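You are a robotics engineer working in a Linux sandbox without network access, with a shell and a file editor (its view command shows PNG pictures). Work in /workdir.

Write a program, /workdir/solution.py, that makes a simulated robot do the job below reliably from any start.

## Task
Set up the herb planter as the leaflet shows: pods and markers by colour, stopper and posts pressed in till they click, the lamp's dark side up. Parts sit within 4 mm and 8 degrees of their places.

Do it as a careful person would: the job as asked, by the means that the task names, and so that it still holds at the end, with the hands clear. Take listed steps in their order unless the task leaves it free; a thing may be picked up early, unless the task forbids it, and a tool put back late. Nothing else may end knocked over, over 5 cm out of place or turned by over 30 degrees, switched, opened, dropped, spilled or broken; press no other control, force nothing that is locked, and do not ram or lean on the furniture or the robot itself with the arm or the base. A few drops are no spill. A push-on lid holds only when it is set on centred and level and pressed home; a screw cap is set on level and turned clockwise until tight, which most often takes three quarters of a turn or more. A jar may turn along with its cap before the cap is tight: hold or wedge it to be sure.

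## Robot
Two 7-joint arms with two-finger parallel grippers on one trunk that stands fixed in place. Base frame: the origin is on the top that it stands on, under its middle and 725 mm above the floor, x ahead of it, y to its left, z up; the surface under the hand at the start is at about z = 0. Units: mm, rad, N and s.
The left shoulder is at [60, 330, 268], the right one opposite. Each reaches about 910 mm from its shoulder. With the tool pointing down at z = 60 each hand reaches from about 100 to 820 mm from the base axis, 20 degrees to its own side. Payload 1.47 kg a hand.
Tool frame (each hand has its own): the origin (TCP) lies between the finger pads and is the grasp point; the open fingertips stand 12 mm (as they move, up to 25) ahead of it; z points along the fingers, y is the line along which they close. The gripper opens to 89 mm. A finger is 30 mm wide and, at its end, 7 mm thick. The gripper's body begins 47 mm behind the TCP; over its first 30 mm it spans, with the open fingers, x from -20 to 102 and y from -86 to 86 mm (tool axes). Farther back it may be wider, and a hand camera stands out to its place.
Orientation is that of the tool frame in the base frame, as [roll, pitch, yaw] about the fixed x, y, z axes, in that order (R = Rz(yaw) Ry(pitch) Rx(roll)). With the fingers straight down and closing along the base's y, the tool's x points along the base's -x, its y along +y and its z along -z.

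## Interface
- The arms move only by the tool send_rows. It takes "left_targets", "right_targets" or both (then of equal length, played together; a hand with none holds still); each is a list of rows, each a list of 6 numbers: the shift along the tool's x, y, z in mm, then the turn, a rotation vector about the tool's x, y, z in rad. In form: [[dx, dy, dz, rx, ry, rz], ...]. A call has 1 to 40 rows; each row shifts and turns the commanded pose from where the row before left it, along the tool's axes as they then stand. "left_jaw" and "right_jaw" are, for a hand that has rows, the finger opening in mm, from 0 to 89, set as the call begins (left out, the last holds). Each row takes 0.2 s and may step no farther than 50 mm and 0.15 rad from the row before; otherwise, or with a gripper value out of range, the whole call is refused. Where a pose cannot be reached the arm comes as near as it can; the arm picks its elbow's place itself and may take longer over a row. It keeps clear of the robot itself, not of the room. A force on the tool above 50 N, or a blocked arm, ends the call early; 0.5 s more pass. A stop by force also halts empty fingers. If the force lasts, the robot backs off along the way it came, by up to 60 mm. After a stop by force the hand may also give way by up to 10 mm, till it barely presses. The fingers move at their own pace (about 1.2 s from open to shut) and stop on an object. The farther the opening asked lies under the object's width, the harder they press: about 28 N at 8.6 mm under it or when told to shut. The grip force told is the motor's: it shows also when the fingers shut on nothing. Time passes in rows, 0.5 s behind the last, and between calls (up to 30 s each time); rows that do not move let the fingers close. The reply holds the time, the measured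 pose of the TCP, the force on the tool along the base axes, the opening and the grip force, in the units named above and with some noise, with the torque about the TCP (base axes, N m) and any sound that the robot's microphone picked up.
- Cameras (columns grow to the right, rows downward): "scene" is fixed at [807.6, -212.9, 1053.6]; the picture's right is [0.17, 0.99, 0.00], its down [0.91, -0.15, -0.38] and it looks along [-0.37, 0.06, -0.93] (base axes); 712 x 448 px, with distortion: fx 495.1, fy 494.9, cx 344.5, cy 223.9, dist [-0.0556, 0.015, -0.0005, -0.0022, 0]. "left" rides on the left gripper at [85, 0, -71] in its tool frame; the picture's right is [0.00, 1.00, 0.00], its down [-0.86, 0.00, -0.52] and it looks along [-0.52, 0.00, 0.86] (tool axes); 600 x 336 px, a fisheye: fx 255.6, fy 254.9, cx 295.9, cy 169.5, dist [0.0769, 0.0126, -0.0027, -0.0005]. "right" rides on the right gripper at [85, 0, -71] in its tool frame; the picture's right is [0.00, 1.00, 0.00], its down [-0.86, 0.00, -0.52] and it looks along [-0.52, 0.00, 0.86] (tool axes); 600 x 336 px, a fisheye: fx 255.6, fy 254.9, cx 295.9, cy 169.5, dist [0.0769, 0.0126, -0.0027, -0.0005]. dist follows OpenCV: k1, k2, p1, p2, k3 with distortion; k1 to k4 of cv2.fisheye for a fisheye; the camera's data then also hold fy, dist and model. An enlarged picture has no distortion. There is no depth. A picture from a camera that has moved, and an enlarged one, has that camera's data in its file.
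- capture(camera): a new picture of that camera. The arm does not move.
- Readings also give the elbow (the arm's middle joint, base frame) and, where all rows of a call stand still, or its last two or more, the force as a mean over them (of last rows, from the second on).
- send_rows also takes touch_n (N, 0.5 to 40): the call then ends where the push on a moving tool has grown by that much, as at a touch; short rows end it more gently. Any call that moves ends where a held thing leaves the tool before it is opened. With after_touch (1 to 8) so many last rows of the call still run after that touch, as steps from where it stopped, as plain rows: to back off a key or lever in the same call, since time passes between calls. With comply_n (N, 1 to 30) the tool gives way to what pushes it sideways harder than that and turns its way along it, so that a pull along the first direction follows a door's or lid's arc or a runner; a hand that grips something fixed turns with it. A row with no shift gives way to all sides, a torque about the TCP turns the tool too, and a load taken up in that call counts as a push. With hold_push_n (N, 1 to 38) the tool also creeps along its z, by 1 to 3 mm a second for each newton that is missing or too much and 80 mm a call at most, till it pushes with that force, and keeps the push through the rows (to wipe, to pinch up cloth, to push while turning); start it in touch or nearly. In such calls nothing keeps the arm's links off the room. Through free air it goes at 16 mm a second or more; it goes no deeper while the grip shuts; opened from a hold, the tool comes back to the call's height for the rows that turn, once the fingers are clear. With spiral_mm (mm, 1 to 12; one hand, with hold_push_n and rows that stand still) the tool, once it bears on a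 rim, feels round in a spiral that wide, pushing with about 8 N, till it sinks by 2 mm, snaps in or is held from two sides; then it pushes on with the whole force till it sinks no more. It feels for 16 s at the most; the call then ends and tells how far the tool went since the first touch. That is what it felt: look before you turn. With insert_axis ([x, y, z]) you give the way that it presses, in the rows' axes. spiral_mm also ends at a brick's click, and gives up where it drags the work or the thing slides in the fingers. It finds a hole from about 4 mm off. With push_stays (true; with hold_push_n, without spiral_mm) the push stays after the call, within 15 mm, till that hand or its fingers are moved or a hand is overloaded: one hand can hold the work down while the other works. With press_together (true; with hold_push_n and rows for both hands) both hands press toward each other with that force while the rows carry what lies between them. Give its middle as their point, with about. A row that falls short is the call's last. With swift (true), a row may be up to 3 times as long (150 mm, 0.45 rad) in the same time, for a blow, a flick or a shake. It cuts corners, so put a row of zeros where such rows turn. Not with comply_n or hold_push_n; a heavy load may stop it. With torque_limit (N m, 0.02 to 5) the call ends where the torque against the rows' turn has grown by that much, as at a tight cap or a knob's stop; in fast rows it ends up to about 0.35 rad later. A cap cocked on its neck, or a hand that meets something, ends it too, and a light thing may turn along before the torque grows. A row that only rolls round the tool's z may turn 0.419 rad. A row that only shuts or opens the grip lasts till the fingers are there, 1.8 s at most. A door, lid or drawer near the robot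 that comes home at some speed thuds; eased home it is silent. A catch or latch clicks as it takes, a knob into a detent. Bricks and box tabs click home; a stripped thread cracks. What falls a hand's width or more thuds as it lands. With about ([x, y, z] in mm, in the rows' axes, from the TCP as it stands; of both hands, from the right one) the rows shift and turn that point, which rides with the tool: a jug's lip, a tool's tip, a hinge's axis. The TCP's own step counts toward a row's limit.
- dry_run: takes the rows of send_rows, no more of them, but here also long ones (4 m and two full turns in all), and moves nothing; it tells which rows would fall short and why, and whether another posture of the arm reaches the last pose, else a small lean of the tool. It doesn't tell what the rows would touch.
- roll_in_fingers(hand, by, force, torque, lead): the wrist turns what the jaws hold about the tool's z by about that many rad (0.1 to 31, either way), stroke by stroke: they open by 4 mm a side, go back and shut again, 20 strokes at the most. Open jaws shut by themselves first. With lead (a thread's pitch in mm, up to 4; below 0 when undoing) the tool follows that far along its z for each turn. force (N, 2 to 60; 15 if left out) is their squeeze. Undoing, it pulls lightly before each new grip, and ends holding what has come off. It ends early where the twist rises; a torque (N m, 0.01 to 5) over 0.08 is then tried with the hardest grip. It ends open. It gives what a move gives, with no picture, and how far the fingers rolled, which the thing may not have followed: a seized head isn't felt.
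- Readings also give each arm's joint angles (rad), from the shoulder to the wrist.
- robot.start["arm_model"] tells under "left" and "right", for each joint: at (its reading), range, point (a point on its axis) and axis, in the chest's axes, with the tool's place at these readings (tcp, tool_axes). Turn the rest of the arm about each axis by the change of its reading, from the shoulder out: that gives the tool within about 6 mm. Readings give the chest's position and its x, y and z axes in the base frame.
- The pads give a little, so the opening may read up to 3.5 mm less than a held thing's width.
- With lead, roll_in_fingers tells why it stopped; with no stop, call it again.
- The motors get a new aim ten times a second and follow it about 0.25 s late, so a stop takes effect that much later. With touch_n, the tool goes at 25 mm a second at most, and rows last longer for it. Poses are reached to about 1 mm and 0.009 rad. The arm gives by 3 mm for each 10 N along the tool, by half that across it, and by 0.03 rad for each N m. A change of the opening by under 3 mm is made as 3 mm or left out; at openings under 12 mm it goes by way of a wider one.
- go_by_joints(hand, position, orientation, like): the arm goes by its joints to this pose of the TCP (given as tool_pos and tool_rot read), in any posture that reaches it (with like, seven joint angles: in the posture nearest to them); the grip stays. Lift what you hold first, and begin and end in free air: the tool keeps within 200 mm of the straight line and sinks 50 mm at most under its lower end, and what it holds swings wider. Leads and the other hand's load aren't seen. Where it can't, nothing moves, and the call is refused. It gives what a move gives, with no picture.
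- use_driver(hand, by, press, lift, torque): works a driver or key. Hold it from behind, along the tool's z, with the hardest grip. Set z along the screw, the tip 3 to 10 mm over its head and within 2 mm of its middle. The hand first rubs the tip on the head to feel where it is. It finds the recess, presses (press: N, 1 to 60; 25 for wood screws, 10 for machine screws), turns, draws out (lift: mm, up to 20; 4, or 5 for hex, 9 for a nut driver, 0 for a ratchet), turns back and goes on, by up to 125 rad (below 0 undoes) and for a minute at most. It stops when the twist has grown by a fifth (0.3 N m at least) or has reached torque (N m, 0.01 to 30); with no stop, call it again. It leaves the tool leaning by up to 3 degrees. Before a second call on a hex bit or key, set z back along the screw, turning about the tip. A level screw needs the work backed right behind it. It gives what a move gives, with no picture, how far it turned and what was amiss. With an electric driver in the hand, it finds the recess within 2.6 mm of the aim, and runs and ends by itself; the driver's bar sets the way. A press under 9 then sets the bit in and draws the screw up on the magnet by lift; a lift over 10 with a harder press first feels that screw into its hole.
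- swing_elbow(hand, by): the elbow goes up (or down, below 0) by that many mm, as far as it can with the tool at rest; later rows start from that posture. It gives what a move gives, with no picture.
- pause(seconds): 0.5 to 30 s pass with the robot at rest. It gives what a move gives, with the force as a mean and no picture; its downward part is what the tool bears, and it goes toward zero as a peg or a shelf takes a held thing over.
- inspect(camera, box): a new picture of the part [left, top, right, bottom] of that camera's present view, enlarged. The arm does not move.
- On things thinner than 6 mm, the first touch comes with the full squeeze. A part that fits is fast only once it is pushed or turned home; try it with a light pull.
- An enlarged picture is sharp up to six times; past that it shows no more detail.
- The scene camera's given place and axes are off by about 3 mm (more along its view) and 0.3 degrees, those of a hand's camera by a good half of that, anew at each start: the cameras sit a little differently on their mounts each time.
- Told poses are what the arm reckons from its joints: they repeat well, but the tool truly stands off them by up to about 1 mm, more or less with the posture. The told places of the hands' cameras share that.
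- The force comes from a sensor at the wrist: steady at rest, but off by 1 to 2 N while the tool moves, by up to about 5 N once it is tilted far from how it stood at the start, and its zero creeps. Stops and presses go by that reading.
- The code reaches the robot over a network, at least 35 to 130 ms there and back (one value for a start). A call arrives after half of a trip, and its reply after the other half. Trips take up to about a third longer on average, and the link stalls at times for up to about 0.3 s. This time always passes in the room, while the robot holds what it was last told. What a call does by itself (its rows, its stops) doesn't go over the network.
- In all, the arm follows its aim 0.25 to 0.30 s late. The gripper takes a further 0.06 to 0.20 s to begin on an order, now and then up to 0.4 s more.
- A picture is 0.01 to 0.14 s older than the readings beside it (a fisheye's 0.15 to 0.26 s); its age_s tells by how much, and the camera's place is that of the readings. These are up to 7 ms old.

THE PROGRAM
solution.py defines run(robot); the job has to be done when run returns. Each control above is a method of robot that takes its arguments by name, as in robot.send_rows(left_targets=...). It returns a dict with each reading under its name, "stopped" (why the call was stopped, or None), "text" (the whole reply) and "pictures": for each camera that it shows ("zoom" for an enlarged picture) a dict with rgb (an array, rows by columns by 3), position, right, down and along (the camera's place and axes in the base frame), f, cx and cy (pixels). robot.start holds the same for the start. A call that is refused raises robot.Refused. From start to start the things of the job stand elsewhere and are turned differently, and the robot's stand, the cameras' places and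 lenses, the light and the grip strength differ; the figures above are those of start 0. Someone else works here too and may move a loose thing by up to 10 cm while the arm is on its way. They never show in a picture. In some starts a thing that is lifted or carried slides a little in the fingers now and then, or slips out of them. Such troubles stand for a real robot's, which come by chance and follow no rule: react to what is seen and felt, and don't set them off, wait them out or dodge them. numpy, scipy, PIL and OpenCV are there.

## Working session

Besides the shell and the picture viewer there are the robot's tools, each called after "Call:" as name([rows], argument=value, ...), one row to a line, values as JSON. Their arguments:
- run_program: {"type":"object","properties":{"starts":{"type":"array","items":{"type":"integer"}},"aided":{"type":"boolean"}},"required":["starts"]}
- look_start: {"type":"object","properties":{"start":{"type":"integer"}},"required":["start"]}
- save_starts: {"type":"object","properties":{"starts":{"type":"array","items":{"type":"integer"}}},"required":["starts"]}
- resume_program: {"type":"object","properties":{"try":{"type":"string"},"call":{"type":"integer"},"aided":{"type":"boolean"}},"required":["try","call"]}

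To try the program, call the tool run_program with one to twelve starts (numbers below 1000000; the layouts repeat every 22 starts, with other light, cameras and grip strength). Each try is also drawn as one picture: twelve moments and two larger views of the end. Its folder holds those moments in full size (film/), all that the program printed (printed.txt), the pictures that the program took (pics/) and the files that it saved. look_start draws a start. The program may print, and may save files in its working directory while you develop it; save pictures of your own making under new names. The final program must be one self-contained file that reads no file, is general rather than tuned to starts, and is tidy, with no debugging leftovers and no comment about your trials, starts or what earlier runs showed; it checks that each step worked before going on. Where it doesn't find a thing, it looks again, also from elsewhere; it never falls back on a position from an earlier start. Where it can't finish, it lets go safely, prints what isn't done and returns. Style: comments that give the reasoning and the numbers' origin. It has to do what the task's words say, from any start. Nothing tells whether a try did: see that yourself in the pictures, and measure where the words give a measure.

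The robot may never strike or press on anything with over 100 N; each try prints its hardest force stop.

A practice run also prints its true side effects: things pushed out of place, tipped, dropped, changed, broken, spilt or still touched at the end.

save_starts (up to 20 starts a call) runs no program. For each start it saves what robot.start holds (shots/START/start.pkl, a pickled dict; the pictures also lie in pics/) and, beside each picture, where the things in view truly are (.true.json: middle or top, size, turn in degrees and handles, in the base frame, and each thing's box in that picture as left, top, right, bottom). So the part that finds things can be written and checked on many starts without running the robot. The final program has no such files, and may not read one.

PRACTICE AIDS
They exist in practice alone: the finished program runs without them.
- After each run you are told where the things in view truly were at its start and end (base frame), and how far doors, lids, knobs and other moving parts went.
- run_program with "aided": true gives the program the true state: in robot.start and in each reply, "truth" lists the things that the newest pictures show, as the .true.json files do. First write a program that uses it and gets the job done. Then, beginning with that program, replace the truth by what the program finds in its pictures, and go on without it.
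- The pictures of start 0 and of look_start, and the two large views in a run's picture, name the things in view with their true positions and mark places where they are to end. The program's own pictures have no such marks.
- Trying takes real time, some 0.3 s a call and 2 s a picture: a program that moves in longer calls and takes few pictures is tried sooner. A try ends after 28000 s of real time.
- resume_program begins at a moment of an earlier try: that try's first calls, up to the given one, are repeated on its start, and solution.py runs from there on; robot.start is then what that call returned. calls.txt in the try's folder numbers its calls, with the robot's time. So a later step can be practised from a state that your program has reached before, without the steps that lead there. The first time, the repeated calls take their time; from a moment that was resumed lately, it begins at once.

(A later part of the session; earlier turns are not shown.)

View /workdir/tmp/m0.png

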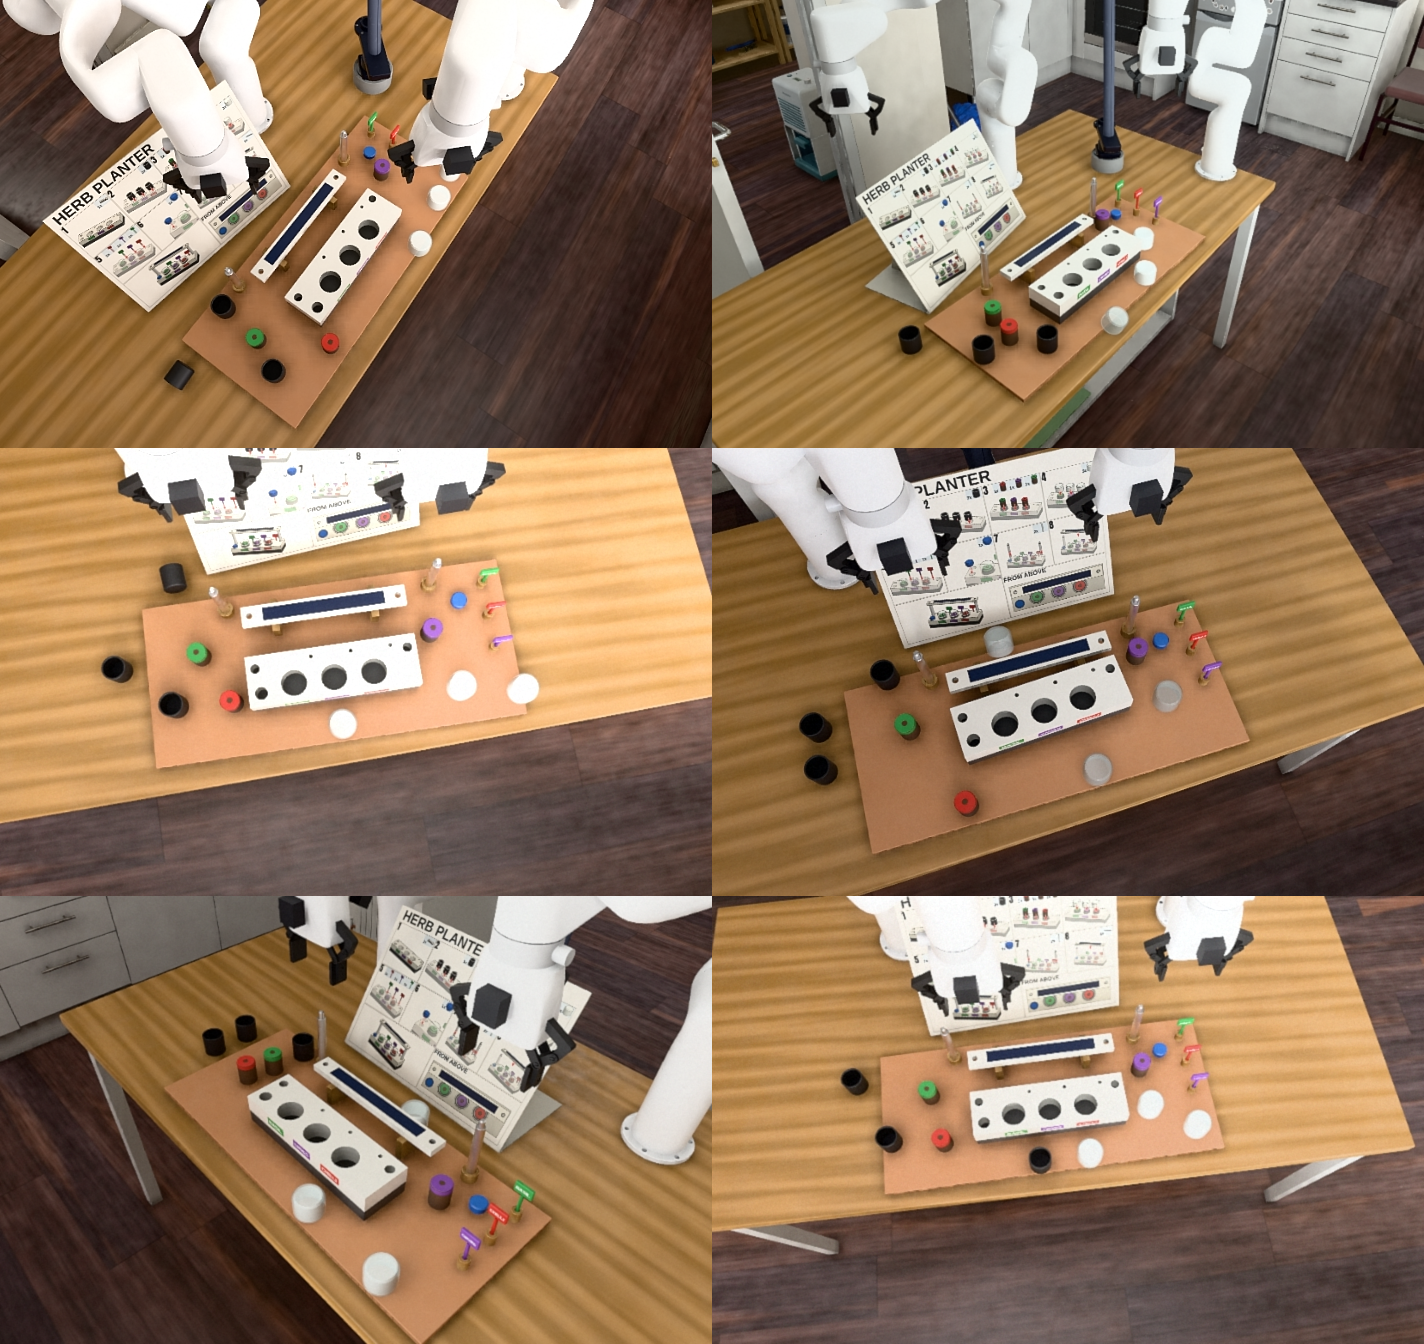

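View /workdir/tmp/m6.png

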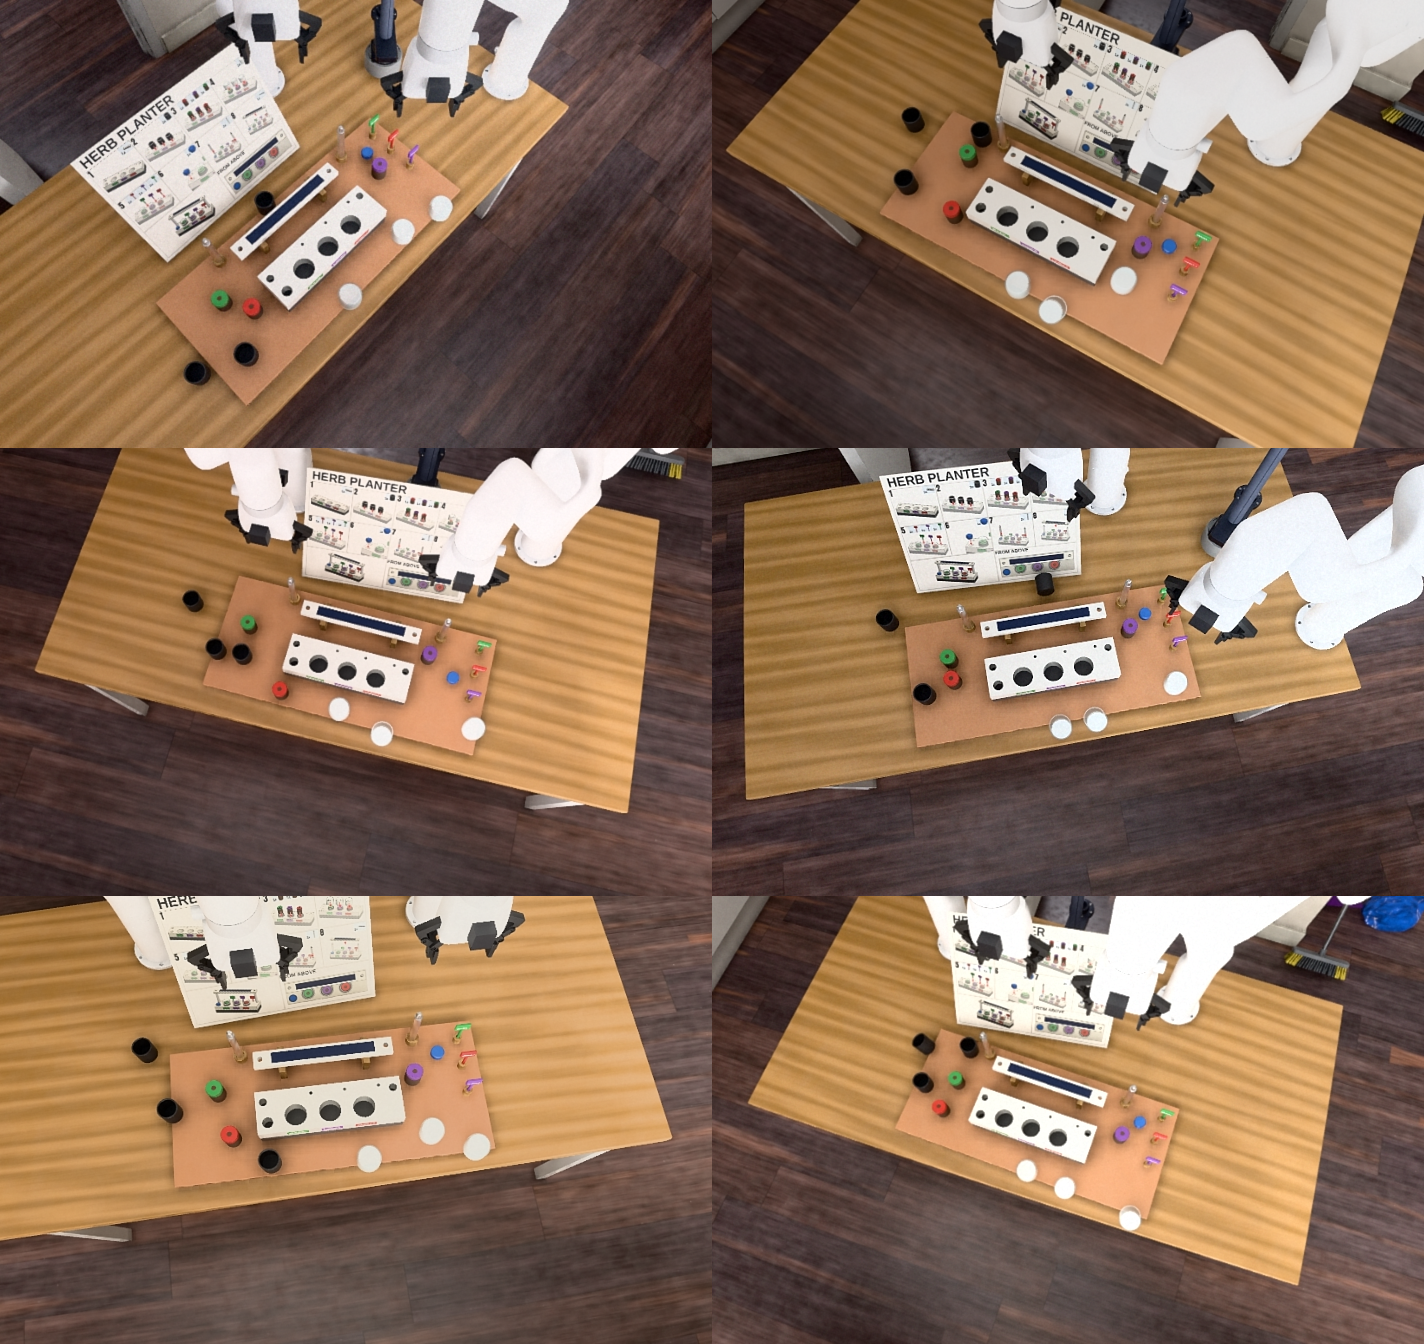

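View /workdir/tmp/m12.png

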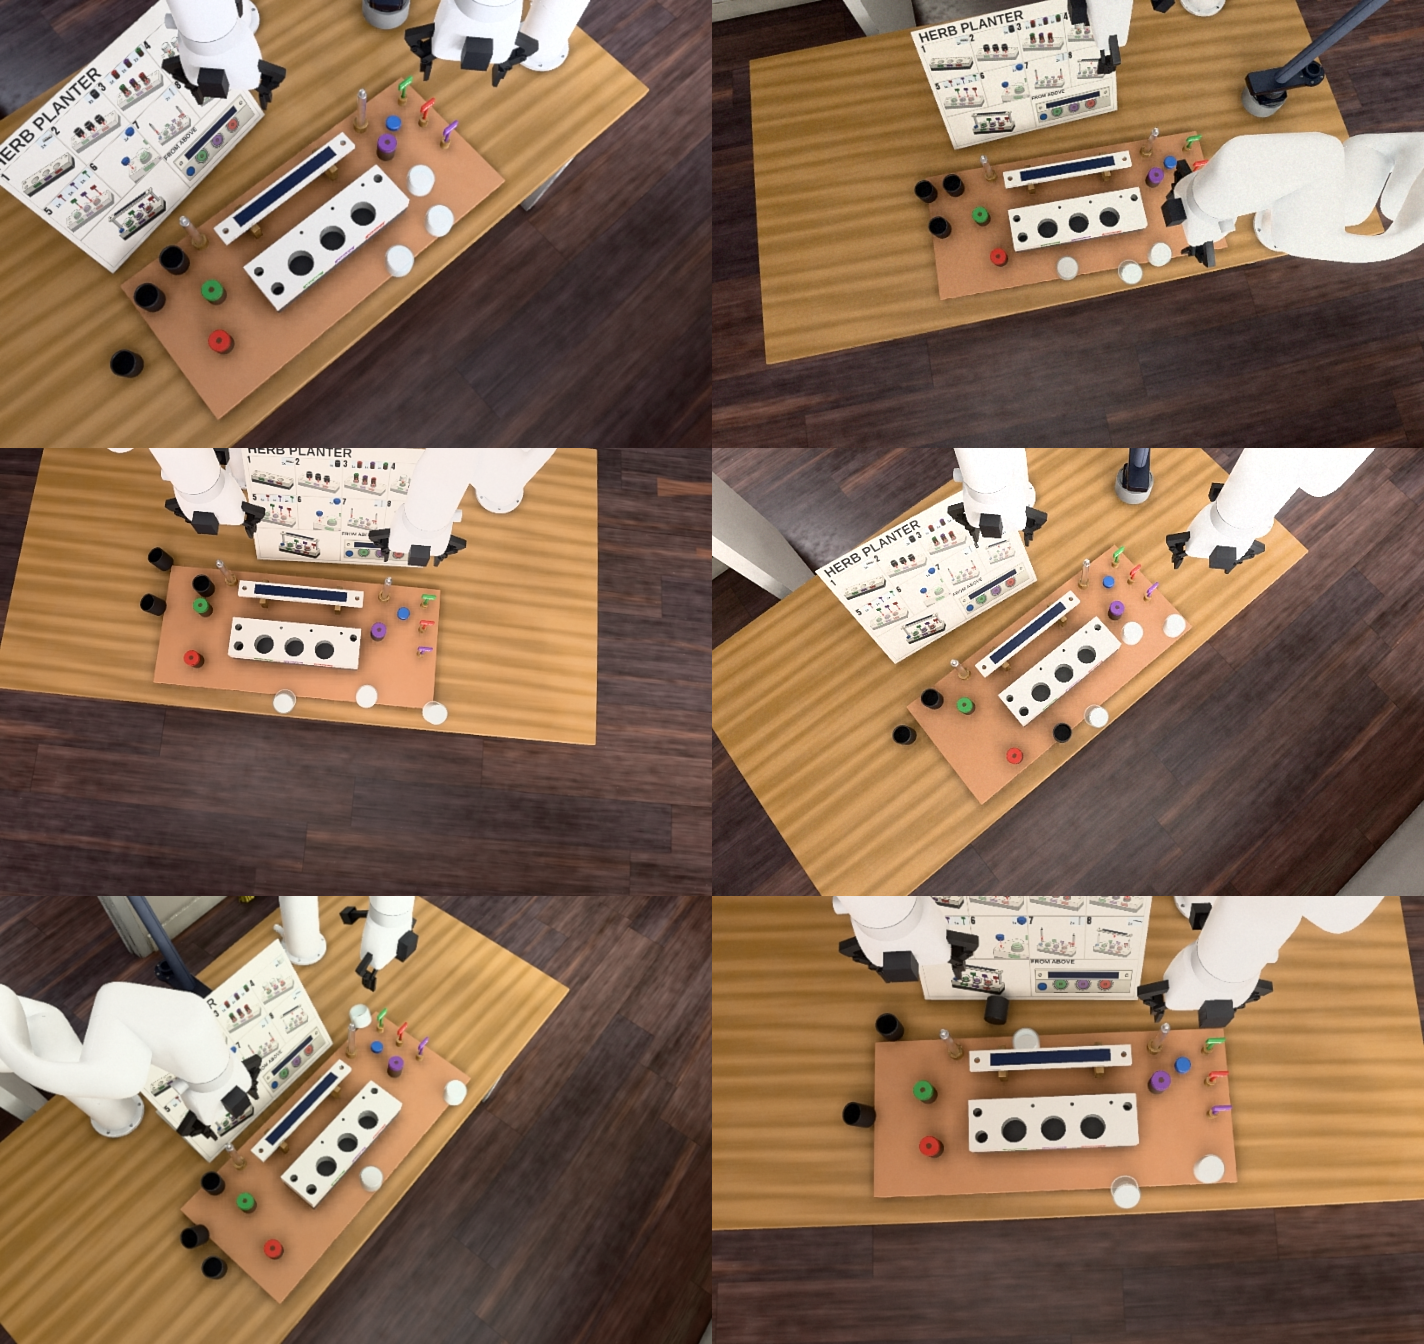

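View /workdir/tmp/m18.png

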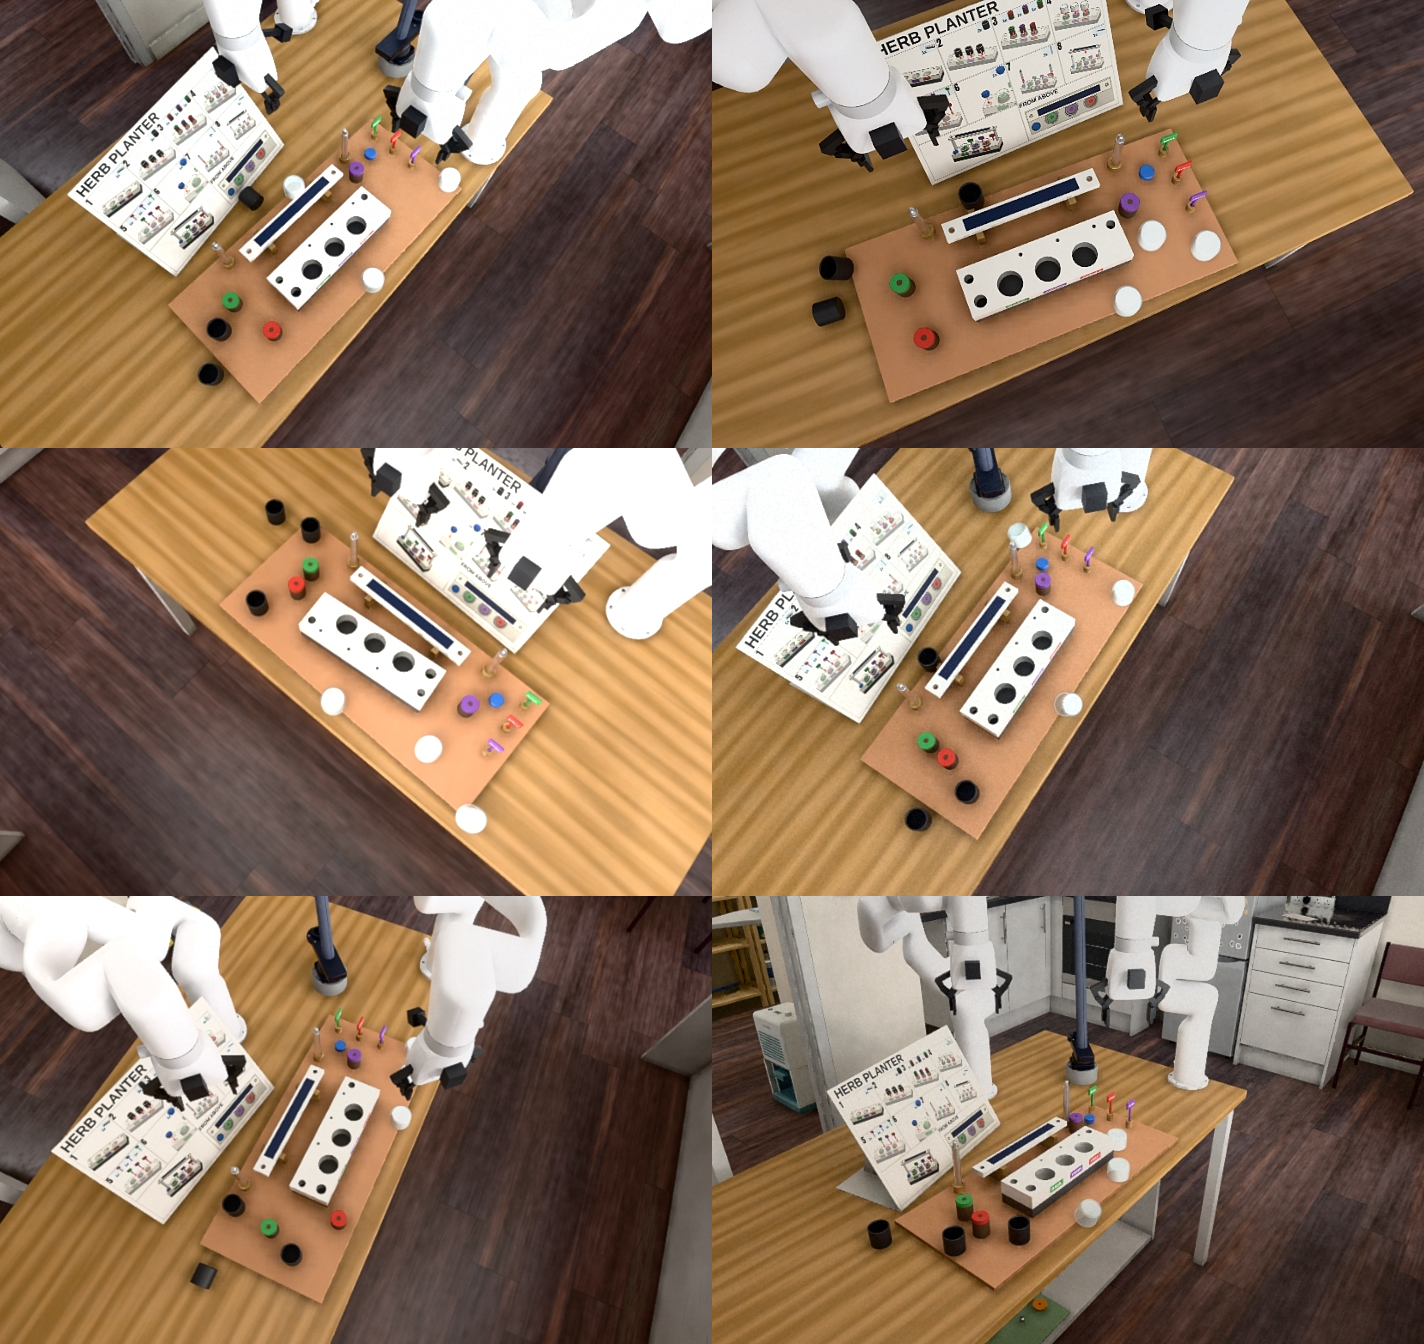

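```bash
cd /workdir; cat > tmp/tab.py <<'E'
import pickle, numpy as np, json
def things(i):
    out={}
    for c in ['scene','left','right']:
        for t in json.load(open(f'shots/{i}/pics/000_{c}.true.json'))['things']:
            out[(t['name'],tuple(t['centre']))]=t
    return list(out.values())
if __name__=='__main__':
  for i in range(40):
    T=things(i)
    d=pickle.load(open(f'shots/{i}/start.pkl','rb'))
    P=[t for t in T if t['name']=='herb planter'][0]
    L=[t for t in T if t['name']=='grow lamp'][0]
    a=np.radians(L['yaw']); R=np.array([[np.cos(a),np.sin(a)],[-np.sin(a),np.cos(a)]])
    print(i,len(T),'planter',P['centre'],P['yaw'],'lamp',L['centre'],L['yaw'],L['tilt'],'rel',np.round(R@(np.array(P['centre'][:2])-L['centre'][:2])),'cam',d['pictures']['scene']['position'].round(), d['pictures']['scene']['f'],
      [(t['name'][-6:],t['tilt']) for t in T if t['tilt']>0])
E
python tmp/tab.py
cat > solution.py <<'E'
import numpy as np
def run(robot):
    print(robot.start['text'])
    print(robot.start.get('truth'))
    for box in ([70,45,300,265],[70,110,200,210],[140,50,270,160],[100,160,230,265],[190,100,300,210],[250,180,390,310],[320,110,440,200]):
        r=robot.inspect(camera='scene',box=box)
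        print({a:(b if a!='rgb' else b.shape) for a,b in r['pictures']['zoom'].items()})
    print(r['text'])
E
```

```text
0 16 planter [481.0, -156.0, 42.0] 135.0 lamp [396.0, -240.0, 59.0] 135.0 0 rel [  -1. -120.] cam [ 808. -213. 1054.] 495.1 [('basket', 90)]
1 16 planter [547.0, -136.0, 42.0] 133.0 lamp [459.0, -219.0, 59.0] 133.0 0 rel [   1. -121.] cam [1562. -299.  926.] 586.1 [('g dome', 23)]
2 16 planter [540.0, -54.0, 42.0] 88.0 lamp [420.0, -50.0, 59.0] 88.0 0 rel [   0. -120.] cam [ 722.  -62. 1073.] 586.1 [('basket', 90)]
3 16 planter [501.0, -34.0, 42.0] 92.0 lamp [414.0, -30.0, 59.0] 89.0 0 rel [ -2. -87.] cam [ 824. -116. 1014.] 586.1 [('g dome', 27)]
4 16 planter [536.0, -43.0, 42.0] 89.0 lamp [416.0, -41.0, 59.0] 89.0 0 rel [   0. -120.] cam [945. 458. 723.] 558.0 []
5 16 planter [543.0, -48.0, 42.0] 91.0 lamp [423.0, -51.0, 59.0] 91.0 0 rel [   1. -120.] cam [ 916.  -74. 1030.] 531.4 []
6 16 planter [552.0, -156.0, 42.0] 135.0 lamp [467.0, -240.0, 59.0] 135.0 0 rel [  -1. -120.] cam [ 920. -116. 1022.] 475.8 []
7 16 planter [533.0, -32.0, 42.0] 90.0 lamp [413.0, -33.0, 59.0] 90.0 0 rel [   1. -120.] cam [ 840.  182. 1031.] 509.7 [('g dome', 26)]
8 16 planter [524.0, -78.0, 42.0] 89.0 lamp [404.0, -75.0, 59.0] 89.0 0 rel [  -1. -120.] cam [ 887.   -0. 1412.] 586.1 [('g dome', 28)]
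9 16 planter [552.0, -156.0, 42.0] 135.0 lamp [467.0, -240.0, 59.0] 135.0 0 rel [  -1. -120.] cam [ 778.    5. 1087.] 462.5 [('g dome', 24), ('g dome', 22), ('basket', 90)]
10 16 planter [535.0, 12.0, 42.0] 89.0 lamp [416.0, 15.0, 59.0] 89.0 0 rel [  -1. -119.] cam [ 851.   -5. 1091.] 519.1 []
11 16 planter [530.0, 64.0, 42.0] 88.0 lamp [410.0, 67.0, 59.0] 88.0 0 rel [   1. -120.] cam [ 740.  192. 1044.] 412.2 [('basket', 26), ('g dome', 23)]
12 16 planter [540.0, -69.0, 42.0] 135.0 lamp [456.0, -154.0, 59.0] 135.0 0 rel [   1. -120.] cam [ 860.  -11. 1043.] 586.1 []
13 16 planter [538.0, 225.0, 42.0] 178.0 lamp [535.0, 105.0, 59.0] 178.0 0 rel [   1. -120.] cam [ 626.  447. 1040.] 446.2 [('g dome', 19)]
14 16 planter [530.0, -150.0, 42.0] 90.0 lamp [410.0, -150.0, 59.0] 90.0 0 rel [   0. -120.] cam [ 743.  -17. 1112.] 457.6 [('basket', 21), ('g dome', 16), ('basket', 20), ('g dome', 19)]
15 16 planter [552.0, -156.0, 42.0] 135.0 lamp [467.0, -240.0, 59.0] 135.0 0 rel [  -1. -120.] cam [ 787. -144. 1070.] 438.6 [('g dome', 20)]
16 16 planter [530.0, -50.0, 42.0] 90.0 lamp [410.0, -50.0, 59.0] 90.0 0 rel [   0. -120.] cam [ 769. -318. 1060.] 486.9 [('g dome', 20), ('basket', 27)]
17 16 planter [530.0, 0.0, 42.0] 90.0 lamp [410.0, 0.0, 59.0] 90.0 0 rel [   0. -120.] cam [6.770e+02 1.000e+00 1.038e+03] 550.1 [('basket', 21), ('basket', 90), ('g dome', 26)]
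18 16 planter [540.0, 236.0, 42.0] 178.0 lamp [535.0, 116.0, 59.0] 178.0 0 rel [  -1. -120.] cam [ 772.  477. 1012.] 455.4 [('basket', 90)]
19 16 planter [548.0, -138.0, 42.0] 88.0 lamp [428.0, -133.0, 59.0] 88.0 0 rel [  -1. -120.] cam [ 772. -209. 1040.] 566.1 [('basket', 90), ('basket', 25)]
20 16 planter [529.0, -52.0, 42.0] -85.0 lamp [417.0, -42.0, 59.0] 89.0 0 rel [  -8. -112.] cam [ 851.  159. 1057.] 523.5 [('g dome', 16)]
21 16 planter [490.0, -21.0, 42.0] 135.0 lamp [406.0, -106.0, 59.0] 135.0 0 rel [   1. -120.] cam [ 874.  -32. 1081.] 512.5 [('g dome', 20), ('g dome', 28)]
22 16 planter [481.0, -156.0, 42.0] 135.0 lamp [396.0, -240.0, 59.0] 135.0 0 rel [  -1. -120.] cam [ 836. -280. 1036.] 448.8 [('basket', 90)]
23 16 planter [547.0, -136.0, 42.0] 133.0 lamp [459.0, -219.0, 59.0] 133.0 0 rel [   1. -121.] cam [1650. -285.  822.] 586.1 [('g dome', 23)]
24 16 planter [540.0, -54.0, 42.0] 88.0 lamp [420.0, -50.0, 59.0] 88.0 0 rel [   0. -120.] cam [ 722.  180. 1035.] 452.4 [('basket', 90)]
25 16 planter [501.0, -34.0, 42.0] 92.0 lamp [414.0, -30.0, 59.0] 89.0 0 rel [ -2. -87.] cam [ 831.  -48. 1010.] 586.1 [('g dome', 27)]
26 16 planter [536.0, -43.0, 42.0] 89.0 lamp [416.0, -41.0, 59.0] 89.0 0 rel [   0. -120.] cam [ 984. -901.  986.] 586.1 []
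27 16 planter [543.0, -48.0, 42.0] 91.0 lamp [423.0, -51.0, 59.0] 91.0 0 rel [   1. -120.] cam [ 742.   -2. 1072.] 450.0 []
28 16 planter [552.0, -156.0, 42.0] 135.0 lamp [467.0, -240.0, 59.0] 135.0 0 rel [  -1. -120.] cam [ 843. -139. 1037.] 456.8 []
29 16 planter [532.0, -32.0, 42.0] 90.0 lamp [412.0, -33.0, 59.0] 90.0 0 rel [   1. -120.] cam [ 963.  109. 1387.] 586.1 [('g dome', 26)]
30 16 planter [524.0, -78.0, 42.0] 89.0 lamp [404.0, -75.0, 59.0] 89.0 0 rel [  -1. -120.] cam [ 818.   60. 1054.] 505.9 [('g dome', 28)]
31 16 planter [552.0, -156.0, 42.0] 135.0 lamp [467.0, -240.0, 59.0] 135.0 0 rel [  -1. -120.] cam [ 854. -186. 1083.] 507.6 [('g dome', 24), ('g dome', 22), ('basket', 90)]
32 16 planter [535.0, 12.0, 42.0] 89.0 lamp [416.0, 15.0, 59.0] 89.0 0 rel [  -1. -119.] cam [ 749. -208. 1097.] 486.3 []
33 16 planter [530.0, 64.0, 42.0] 88.0 lamp [410.0, 67.0, 59.0] 88.0 0 rel [   1. -120.] cam [ 846.  210. 1012.] 459.0 [('basket', 26), ('g dome', 23)]
34 16 planter [540.0, -69.0, 42.0] 135.0 lamp [456.0, -154.0, 59.0] 135.0 0 rel [   1. -120.] cam [ 794.    3. 1119.] 470.4 []
35 16 planter [538.0, 225.0, 42.0] 178.0 lamp [535.0, 105.0, 59.0] 178.0 0 rel [   1. -120.] cam [ 558.  373. 1050.] 458.9 [('g dome', 19)]
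36 16 planter [530.0, -150.0, 42.0] 90.0 lamp [410.0, -150.0, 59.0] 90.0 0 rel [   0. -120.] cam [ 910. -376. 1055.] 538.1 [('basket', 21), ('g dome', 16), ('basket', 20), ('g dome', 19)]
37 16 planter [552.0, -156.0, 42.0] 135.0 lamp [467.0, -240.0, 59.0] 135.0 0 rel [  -1. -120.] cam [ 823.  -84. 1060.] 457.1 [('g dome', 20)]
38 16 planter [530.0, -50.0, 42.0] 90.0 lamp [410.0, -50.0, 59.0] 90.0 0 rel [   0. -120.] cam [ 912. -188. 1410.] 586.1 [('g dome', 20), ('basket', 27)]
39 16 planter [530.0, 0.0, 42.0] 90.0 lamp [410.0, 0.0, 59.0] 90.0 0 rel [   0. -120.] cam [ 718.  -97. 1029.] 564.1 [('basket', 21), ('basket', 90), ('g dome', 26)]
```

Call:
run_program(starts=[6], aided=true)

```text
start 6: the program ran to its end; ended at 1 s after 7 calls; force stops 0; side effects: none; picture: runs/003_start6/film.png
truly, at the start (base frame, mm): herb planter middle [552.0, -156.0, 42.0], turned 135.0 degrees; seed basket middle [779.0, -313.0, 34.0], turned -91.0 degrees; green seed pod middle [668.0, -371.0, 36.0], turned 135.0 degrees; seedling dome middle [511.0, 20.0, 31.0], turned -61.0 degrees; green herb marker middle [245.0, -38.0, 52.0], turned 135.0 degrees; seed basket middle [815.0, -412.0, 22.0], turned 166.0 degrees; purple seed pod middle [352.0, -27.0, 36.0], turned 87.0 degrees; seedling dome middle [453.0, 111.0, 31.0], turned -17.0 degrees; purple herb marker middle [332.0, 49.0, 52.0], turned 135.0 degrees; seed basket middle [439.0, -292.0, 34.0], turned -142.0 degrees; red seed pod middle [686.0, -304.0, 36.0], turned 135.0 degrees; seedling dome middle [658.0, -101.0, 31.0], turned 137.0 degrees; red herb marker middle [288.0, 6.0, 52.0], turned 135.0 degrees; grow lamp middle [467.0, -240.0, 59.0], turned 135.0 degrees; filler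 stopper middle [301.0, -53.0, 22.0], turned 135.0 degrees; lamp post middle [573.0, -389.0, 79.0], turned 135.0 degrees
truly, at the end (base frame, mm): herb planter middle [552.0, -156.0, 42.0], turned 135.0 degrees; seed basket middle [779.0, -313.0, 34.0], turned -91.0 degrees; green seed pod middle [668.0, -371.0, 36.0], turned 135.0 degrees; seedling dome middle [511.0, 20.0, 31.0], turned -61.0 degrees; green herb marker middle [245.0, -38.0, 52.0], turned 135.0 degrees; seed basket middle [815.0, -412.0, 22.0], turned 166.0 degrees; purple seed pod middle [352.0, -27.0, 36.0], turned 87.0 degrees; seedling dome middle [453.0, 111.0, 31.0], turned -17.0 degrees; purple herb marker middle [332.0, 49.0, 52.0], turned 135.0 degrees; seed basket middle [439.0, -292.0, 34.0], turned -142.0 degrees; red seed pod middle [686.0, -304.0, 36.0], turned 135.0 degrees; seedling dome middle [658.0, -101.0, 31.0], turned 137.0 degrees; red herb marker middle [288.0, 6.0, 52.0], turned 135.0 degrees; grow lamp middle [467.0, -240.0, 59.0], turned 135.0 degrees; filler stopper middle [301.0, -53.0, 22.0], turned 135.0 degrees; lamp post middle [573.0, -389.0, 79.0], turned 135.0 degrees
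me', 'centre': [658.0, -101.0, 31.0], 'size': [52.0, 52.0, 37.0], 'yaw': 137.0, 'tilt': 0, 'foot_top_z': [12.0, 49.0]}, {'name': 'red herb marker', 'centre': [288.0, 6.0, 52.0], 'size': [32.0, 6.0, 80.0], 'yaw': 135.0, 'tilt': 0, 'foot_top_z': [12.0, 92.0]}, {'name': 'grow lamp', 'centre': [467.0, -240.0, 59.0], 'size': [296.0, 36.0, 13.0], 'yaw': 135.0, 'tilt': 0, 'foot_top_z': [52.0, 65.0]}, {'name': 'filler stopper', 'centre': [301.0, -53.0, 22.0], 'size': [30.0, 30.0, 20.0], 'yaw': 135.0, 'tilt': 0, 'foot_top_z': [12.0, 32.0]}, {'name': 'lamp post', 'centre': [573.0, -389.0, 79.0], 'size': [16.0, 16.0, 134.0], 'yaw': 135.0, 'tilt': 0, 'foot_top_z': [12.0, 146.0]}]
{'position': array([ 919.6, -115.9, 1021.6]), 'right': array([0.0086, 1.    , 0.    ]), 'down': array([ 0.9177, -0.0079, -0.3973]), 'along': array([-0.3973,  0.0034, -0.9177]), 'f': 951.5, 'cx': 680.2, 'cy': 365.3, 'age_s': 0.06, 'rgb': (449, 712, 3)}
{'position': array([ 919.6, -115.9, 1021.6]), 'right': array([0.0086, 1.    , 0.    ]), 'down': array([ 0.9177, -0.0079, -0.3973]), 'along': array([-0.3973,  0.0034, -0.9177]), 'f': 2096.2, 'cx': 1289.5, 'cy': 510.2, 'age_s': 0.057, 'rgb': (449, 712, 3)}
{'position': array([ 919.6, -115.9, 1021.6]), 'right': array([0.0086, 1.    , 0.    ]), 'down': array([ 0.9177, -0.0079, -0.3973]), 'along': array([-0.3973,  0.0034, -0.9177]), 'f': 1900.0, 'cx': 918.4, 'cy': 704.5, 'age_s': 0.064, 'rgb': (449, 712, 3)}
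{'position': array([ 919.6, -115.9, 1021.6]), 'right': array([0.0086, 1.    , 0.    ]), 'down': array([ 0.9177, -0.0079, -0.3973]), 'along': array([-0.3973,  0.0034, -0.9177]), 'f': 2008.8, 'cx': 1120.1, 'cy': 273.1, 'age_s': 0.09, 'rgb': (449, 712, 3)}
{'position': array([ 919.6, -115.9, 1021.6]), 'right': array([0.0086, 1.    , 0.    ]), 'down': array([ 0.9177, -0.0079, -0.3973]), 'along': array([-0.3973,  0.0034, -0.9177]), 'f': 1925.4, 'cx': 760.6, 'cy': 505.2, 'age_s': 0.107, 'rgb': (449, 712, 3)}
{'position': array([ 919.6, -115.9, 1021.6]), 'right': array([0.0086, 1.    , 0.    ]), 'down': array([ 0.9177, -0.0079, -0.3973]), 'along': array([-0.3973,  0.0034, -0.9177]), 'f': 1637.8, 'cx': 440.3, 'cy': 151.4, 'age_s': 0.047, 'rgb': (449, 712, 3)}
{'position': array([ 919.6, -115.9, 1021.6]), 'right': array([0.0086, 1.    , 0.    ]), 'down': array([ 0.9177, -0.0079, -0.3973]), 'along': array([-0.3973,  0.0034, -0.9177]), 'f': 2355.5, 'cx': 178.5, 'cy': 567.3, 'age_s': 0.064, 'rgb': (449, 712, 3)}
4.95 times; it has an f, cx and cy of its own
```

```bash
cd /workdir; ls -R runs; cat runs/003_start6/calls.txt; python - <<'E'
import cv2,glob,numpy as np
f=sorted(glob.glob('runs/003_start6/pics/*zoom*.png'));print(f)
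ims=[cv2.imread(x) for x in f]
m=np.vstack([np.hstack(ims[1:3]),np.hstack(ims[3:5]),np.hstack(ims[5:7])])
cv2.imwrite('tmp/a.png',m)
E
```

```text
runs:
003_start6

runs/003_start6:
calls.txt
film
film.png
pics
printed.txt
solution.py

runs/003_start6/film:
00_0s.png
01_0s.png
02_0s.png
03_0s.png
04_0s.png
05_0s.png
06_1s.png
07_1s.png
08_1s.png
09_1s.png
10_1s.png
11_1s.png

runs/003_start6/pics:
000_left.json
000_left.png
000_right.json
000_right.png
000_scene.json
000_scene.png
001_zoom.json
001_zoom.png
002_zoom.json
002_zoom.png
003_zoom.json
003_zoom.png
004_zoom.json
004_zoom.png
005_zoom.json
005_zoom.png
006_zoom.json
006_zoom.png
007_zoom.json
007_zoom.png
1 0.1 s inspect
2 0.2 s inspect
3 0.4 s inspect
4 0.5 s inspect
5 0.7 s inspect
6 0.8 s inspect
7 1.0 s inspect
['runs/003_start6/pics/001_zoom.png', 'runs/003_start6/pics/002_zoom.png', 'runs/003_start6/pics/003_zoom.png', 'runs/003_start6/pics/004_zoom.png', 'runs/003_start6/pics/005_zoom.png', 'runs/003_start6/pics/006_zoom.png', 'runs/003_start6/pics/007_zoom.png']
```

View /workdir/tmp/a.png

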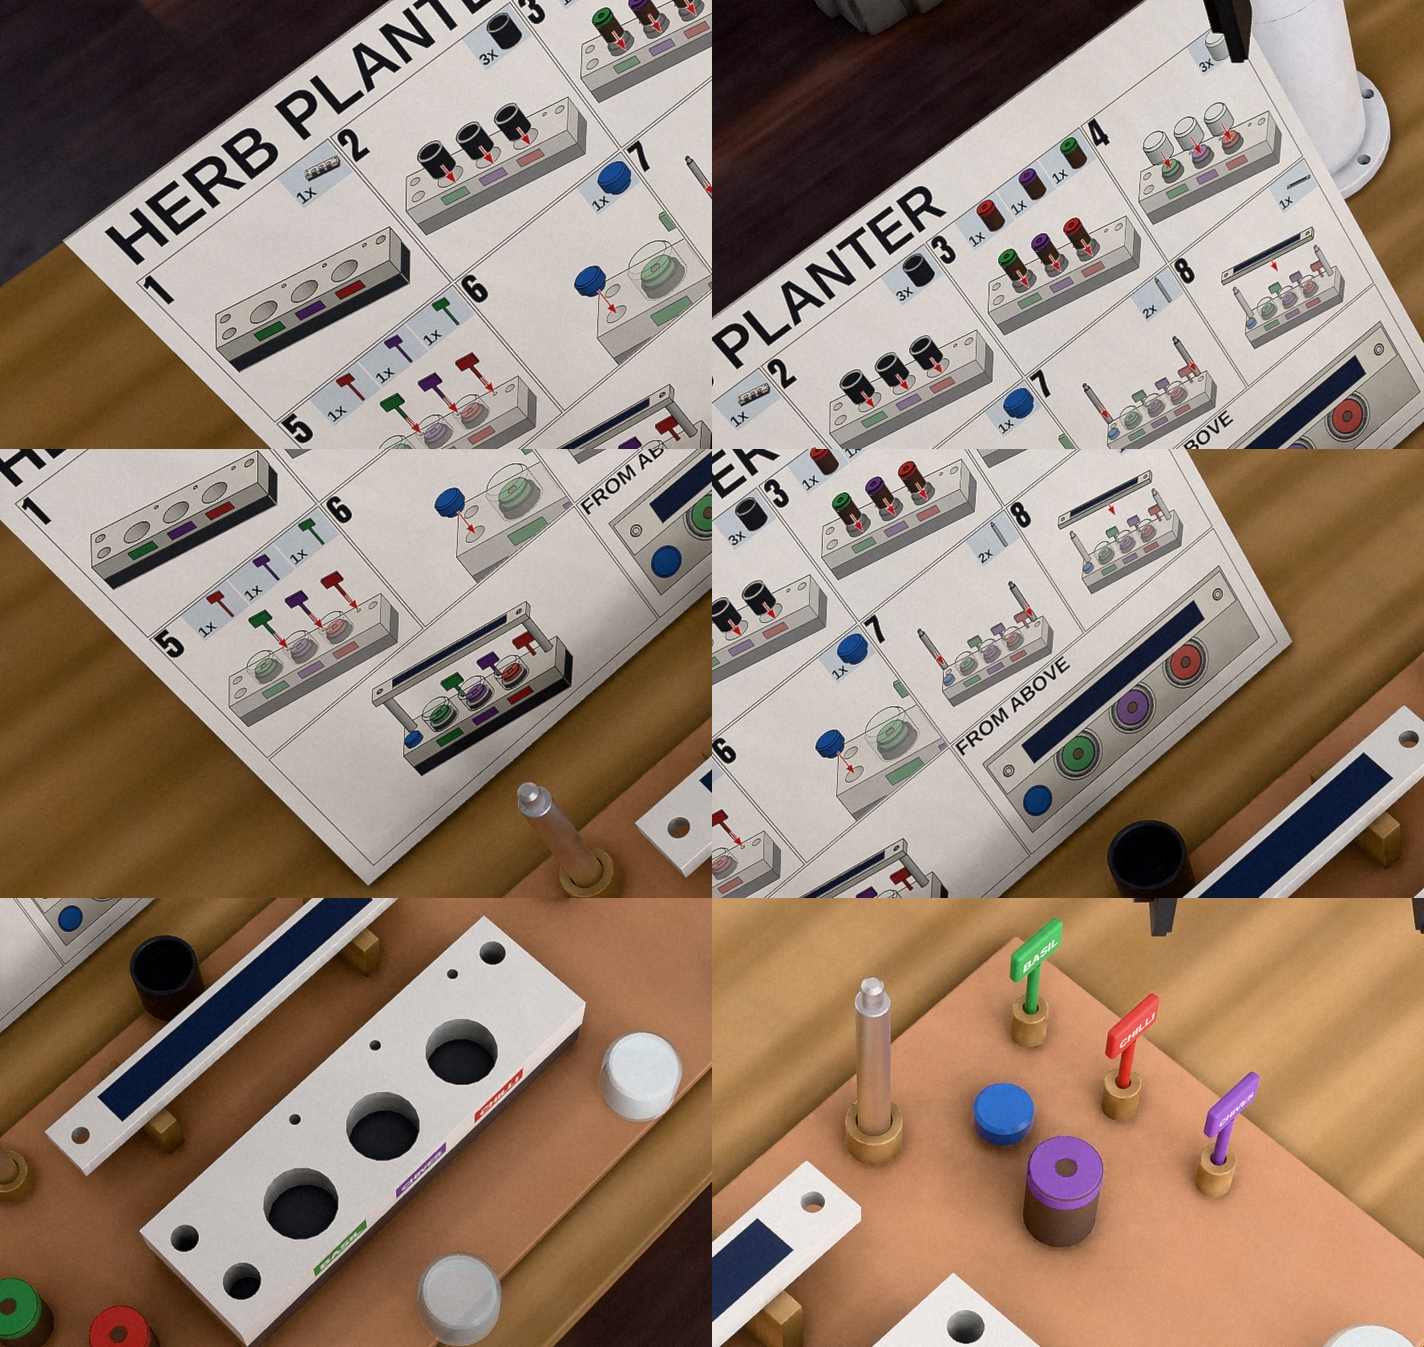

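Call:
look_start(start=20)

```text
time_s: 0.0
left_tool_pos: [375.1, 113.2, 317.9]
left_tool_rot: [3.142, 0.0, -3.141]
left_contact_force: [0.0, 0.0, 0.0]
left_moment: [0.0, 0.0, 0.0]
left_grip_width: 88.9
left_grip_force: 0.1
left_joint angles: [0.941, -0.344, -0.284, 2.114, -0.098, 1.361, -2.449]
left_elbow: [41.9, 379.9, 561.1]
right_tool_pos: [368.1, -133.8, 306.7]
right_tool_rot: [3.141, 0.0, 3.142]
right_contact_force: [0.0, 0.0, 0.0]
right_moment: [0.0, 0.0, 0.0]
right_grip_width: 88.9
right_grip_force: 0.0
right_joint angles: [1.094, -0.433, -0.431, 2.192, -0.182, 1.351, -2.403]
right_elbow: [43.0, -411.1, 553.8]
chest position: [-0.1, 0.0, 268.1]
chest axes: [[1.0, 0.0, 0.0], [0.0, 1.0, 0.0], [0.0, 0.0, 1.0]]
pictures: runs/004_start20/pics/000_scene.png, runs/004_start20/pics/000_right.png, runs/004_start20/pics/000_left.png
```

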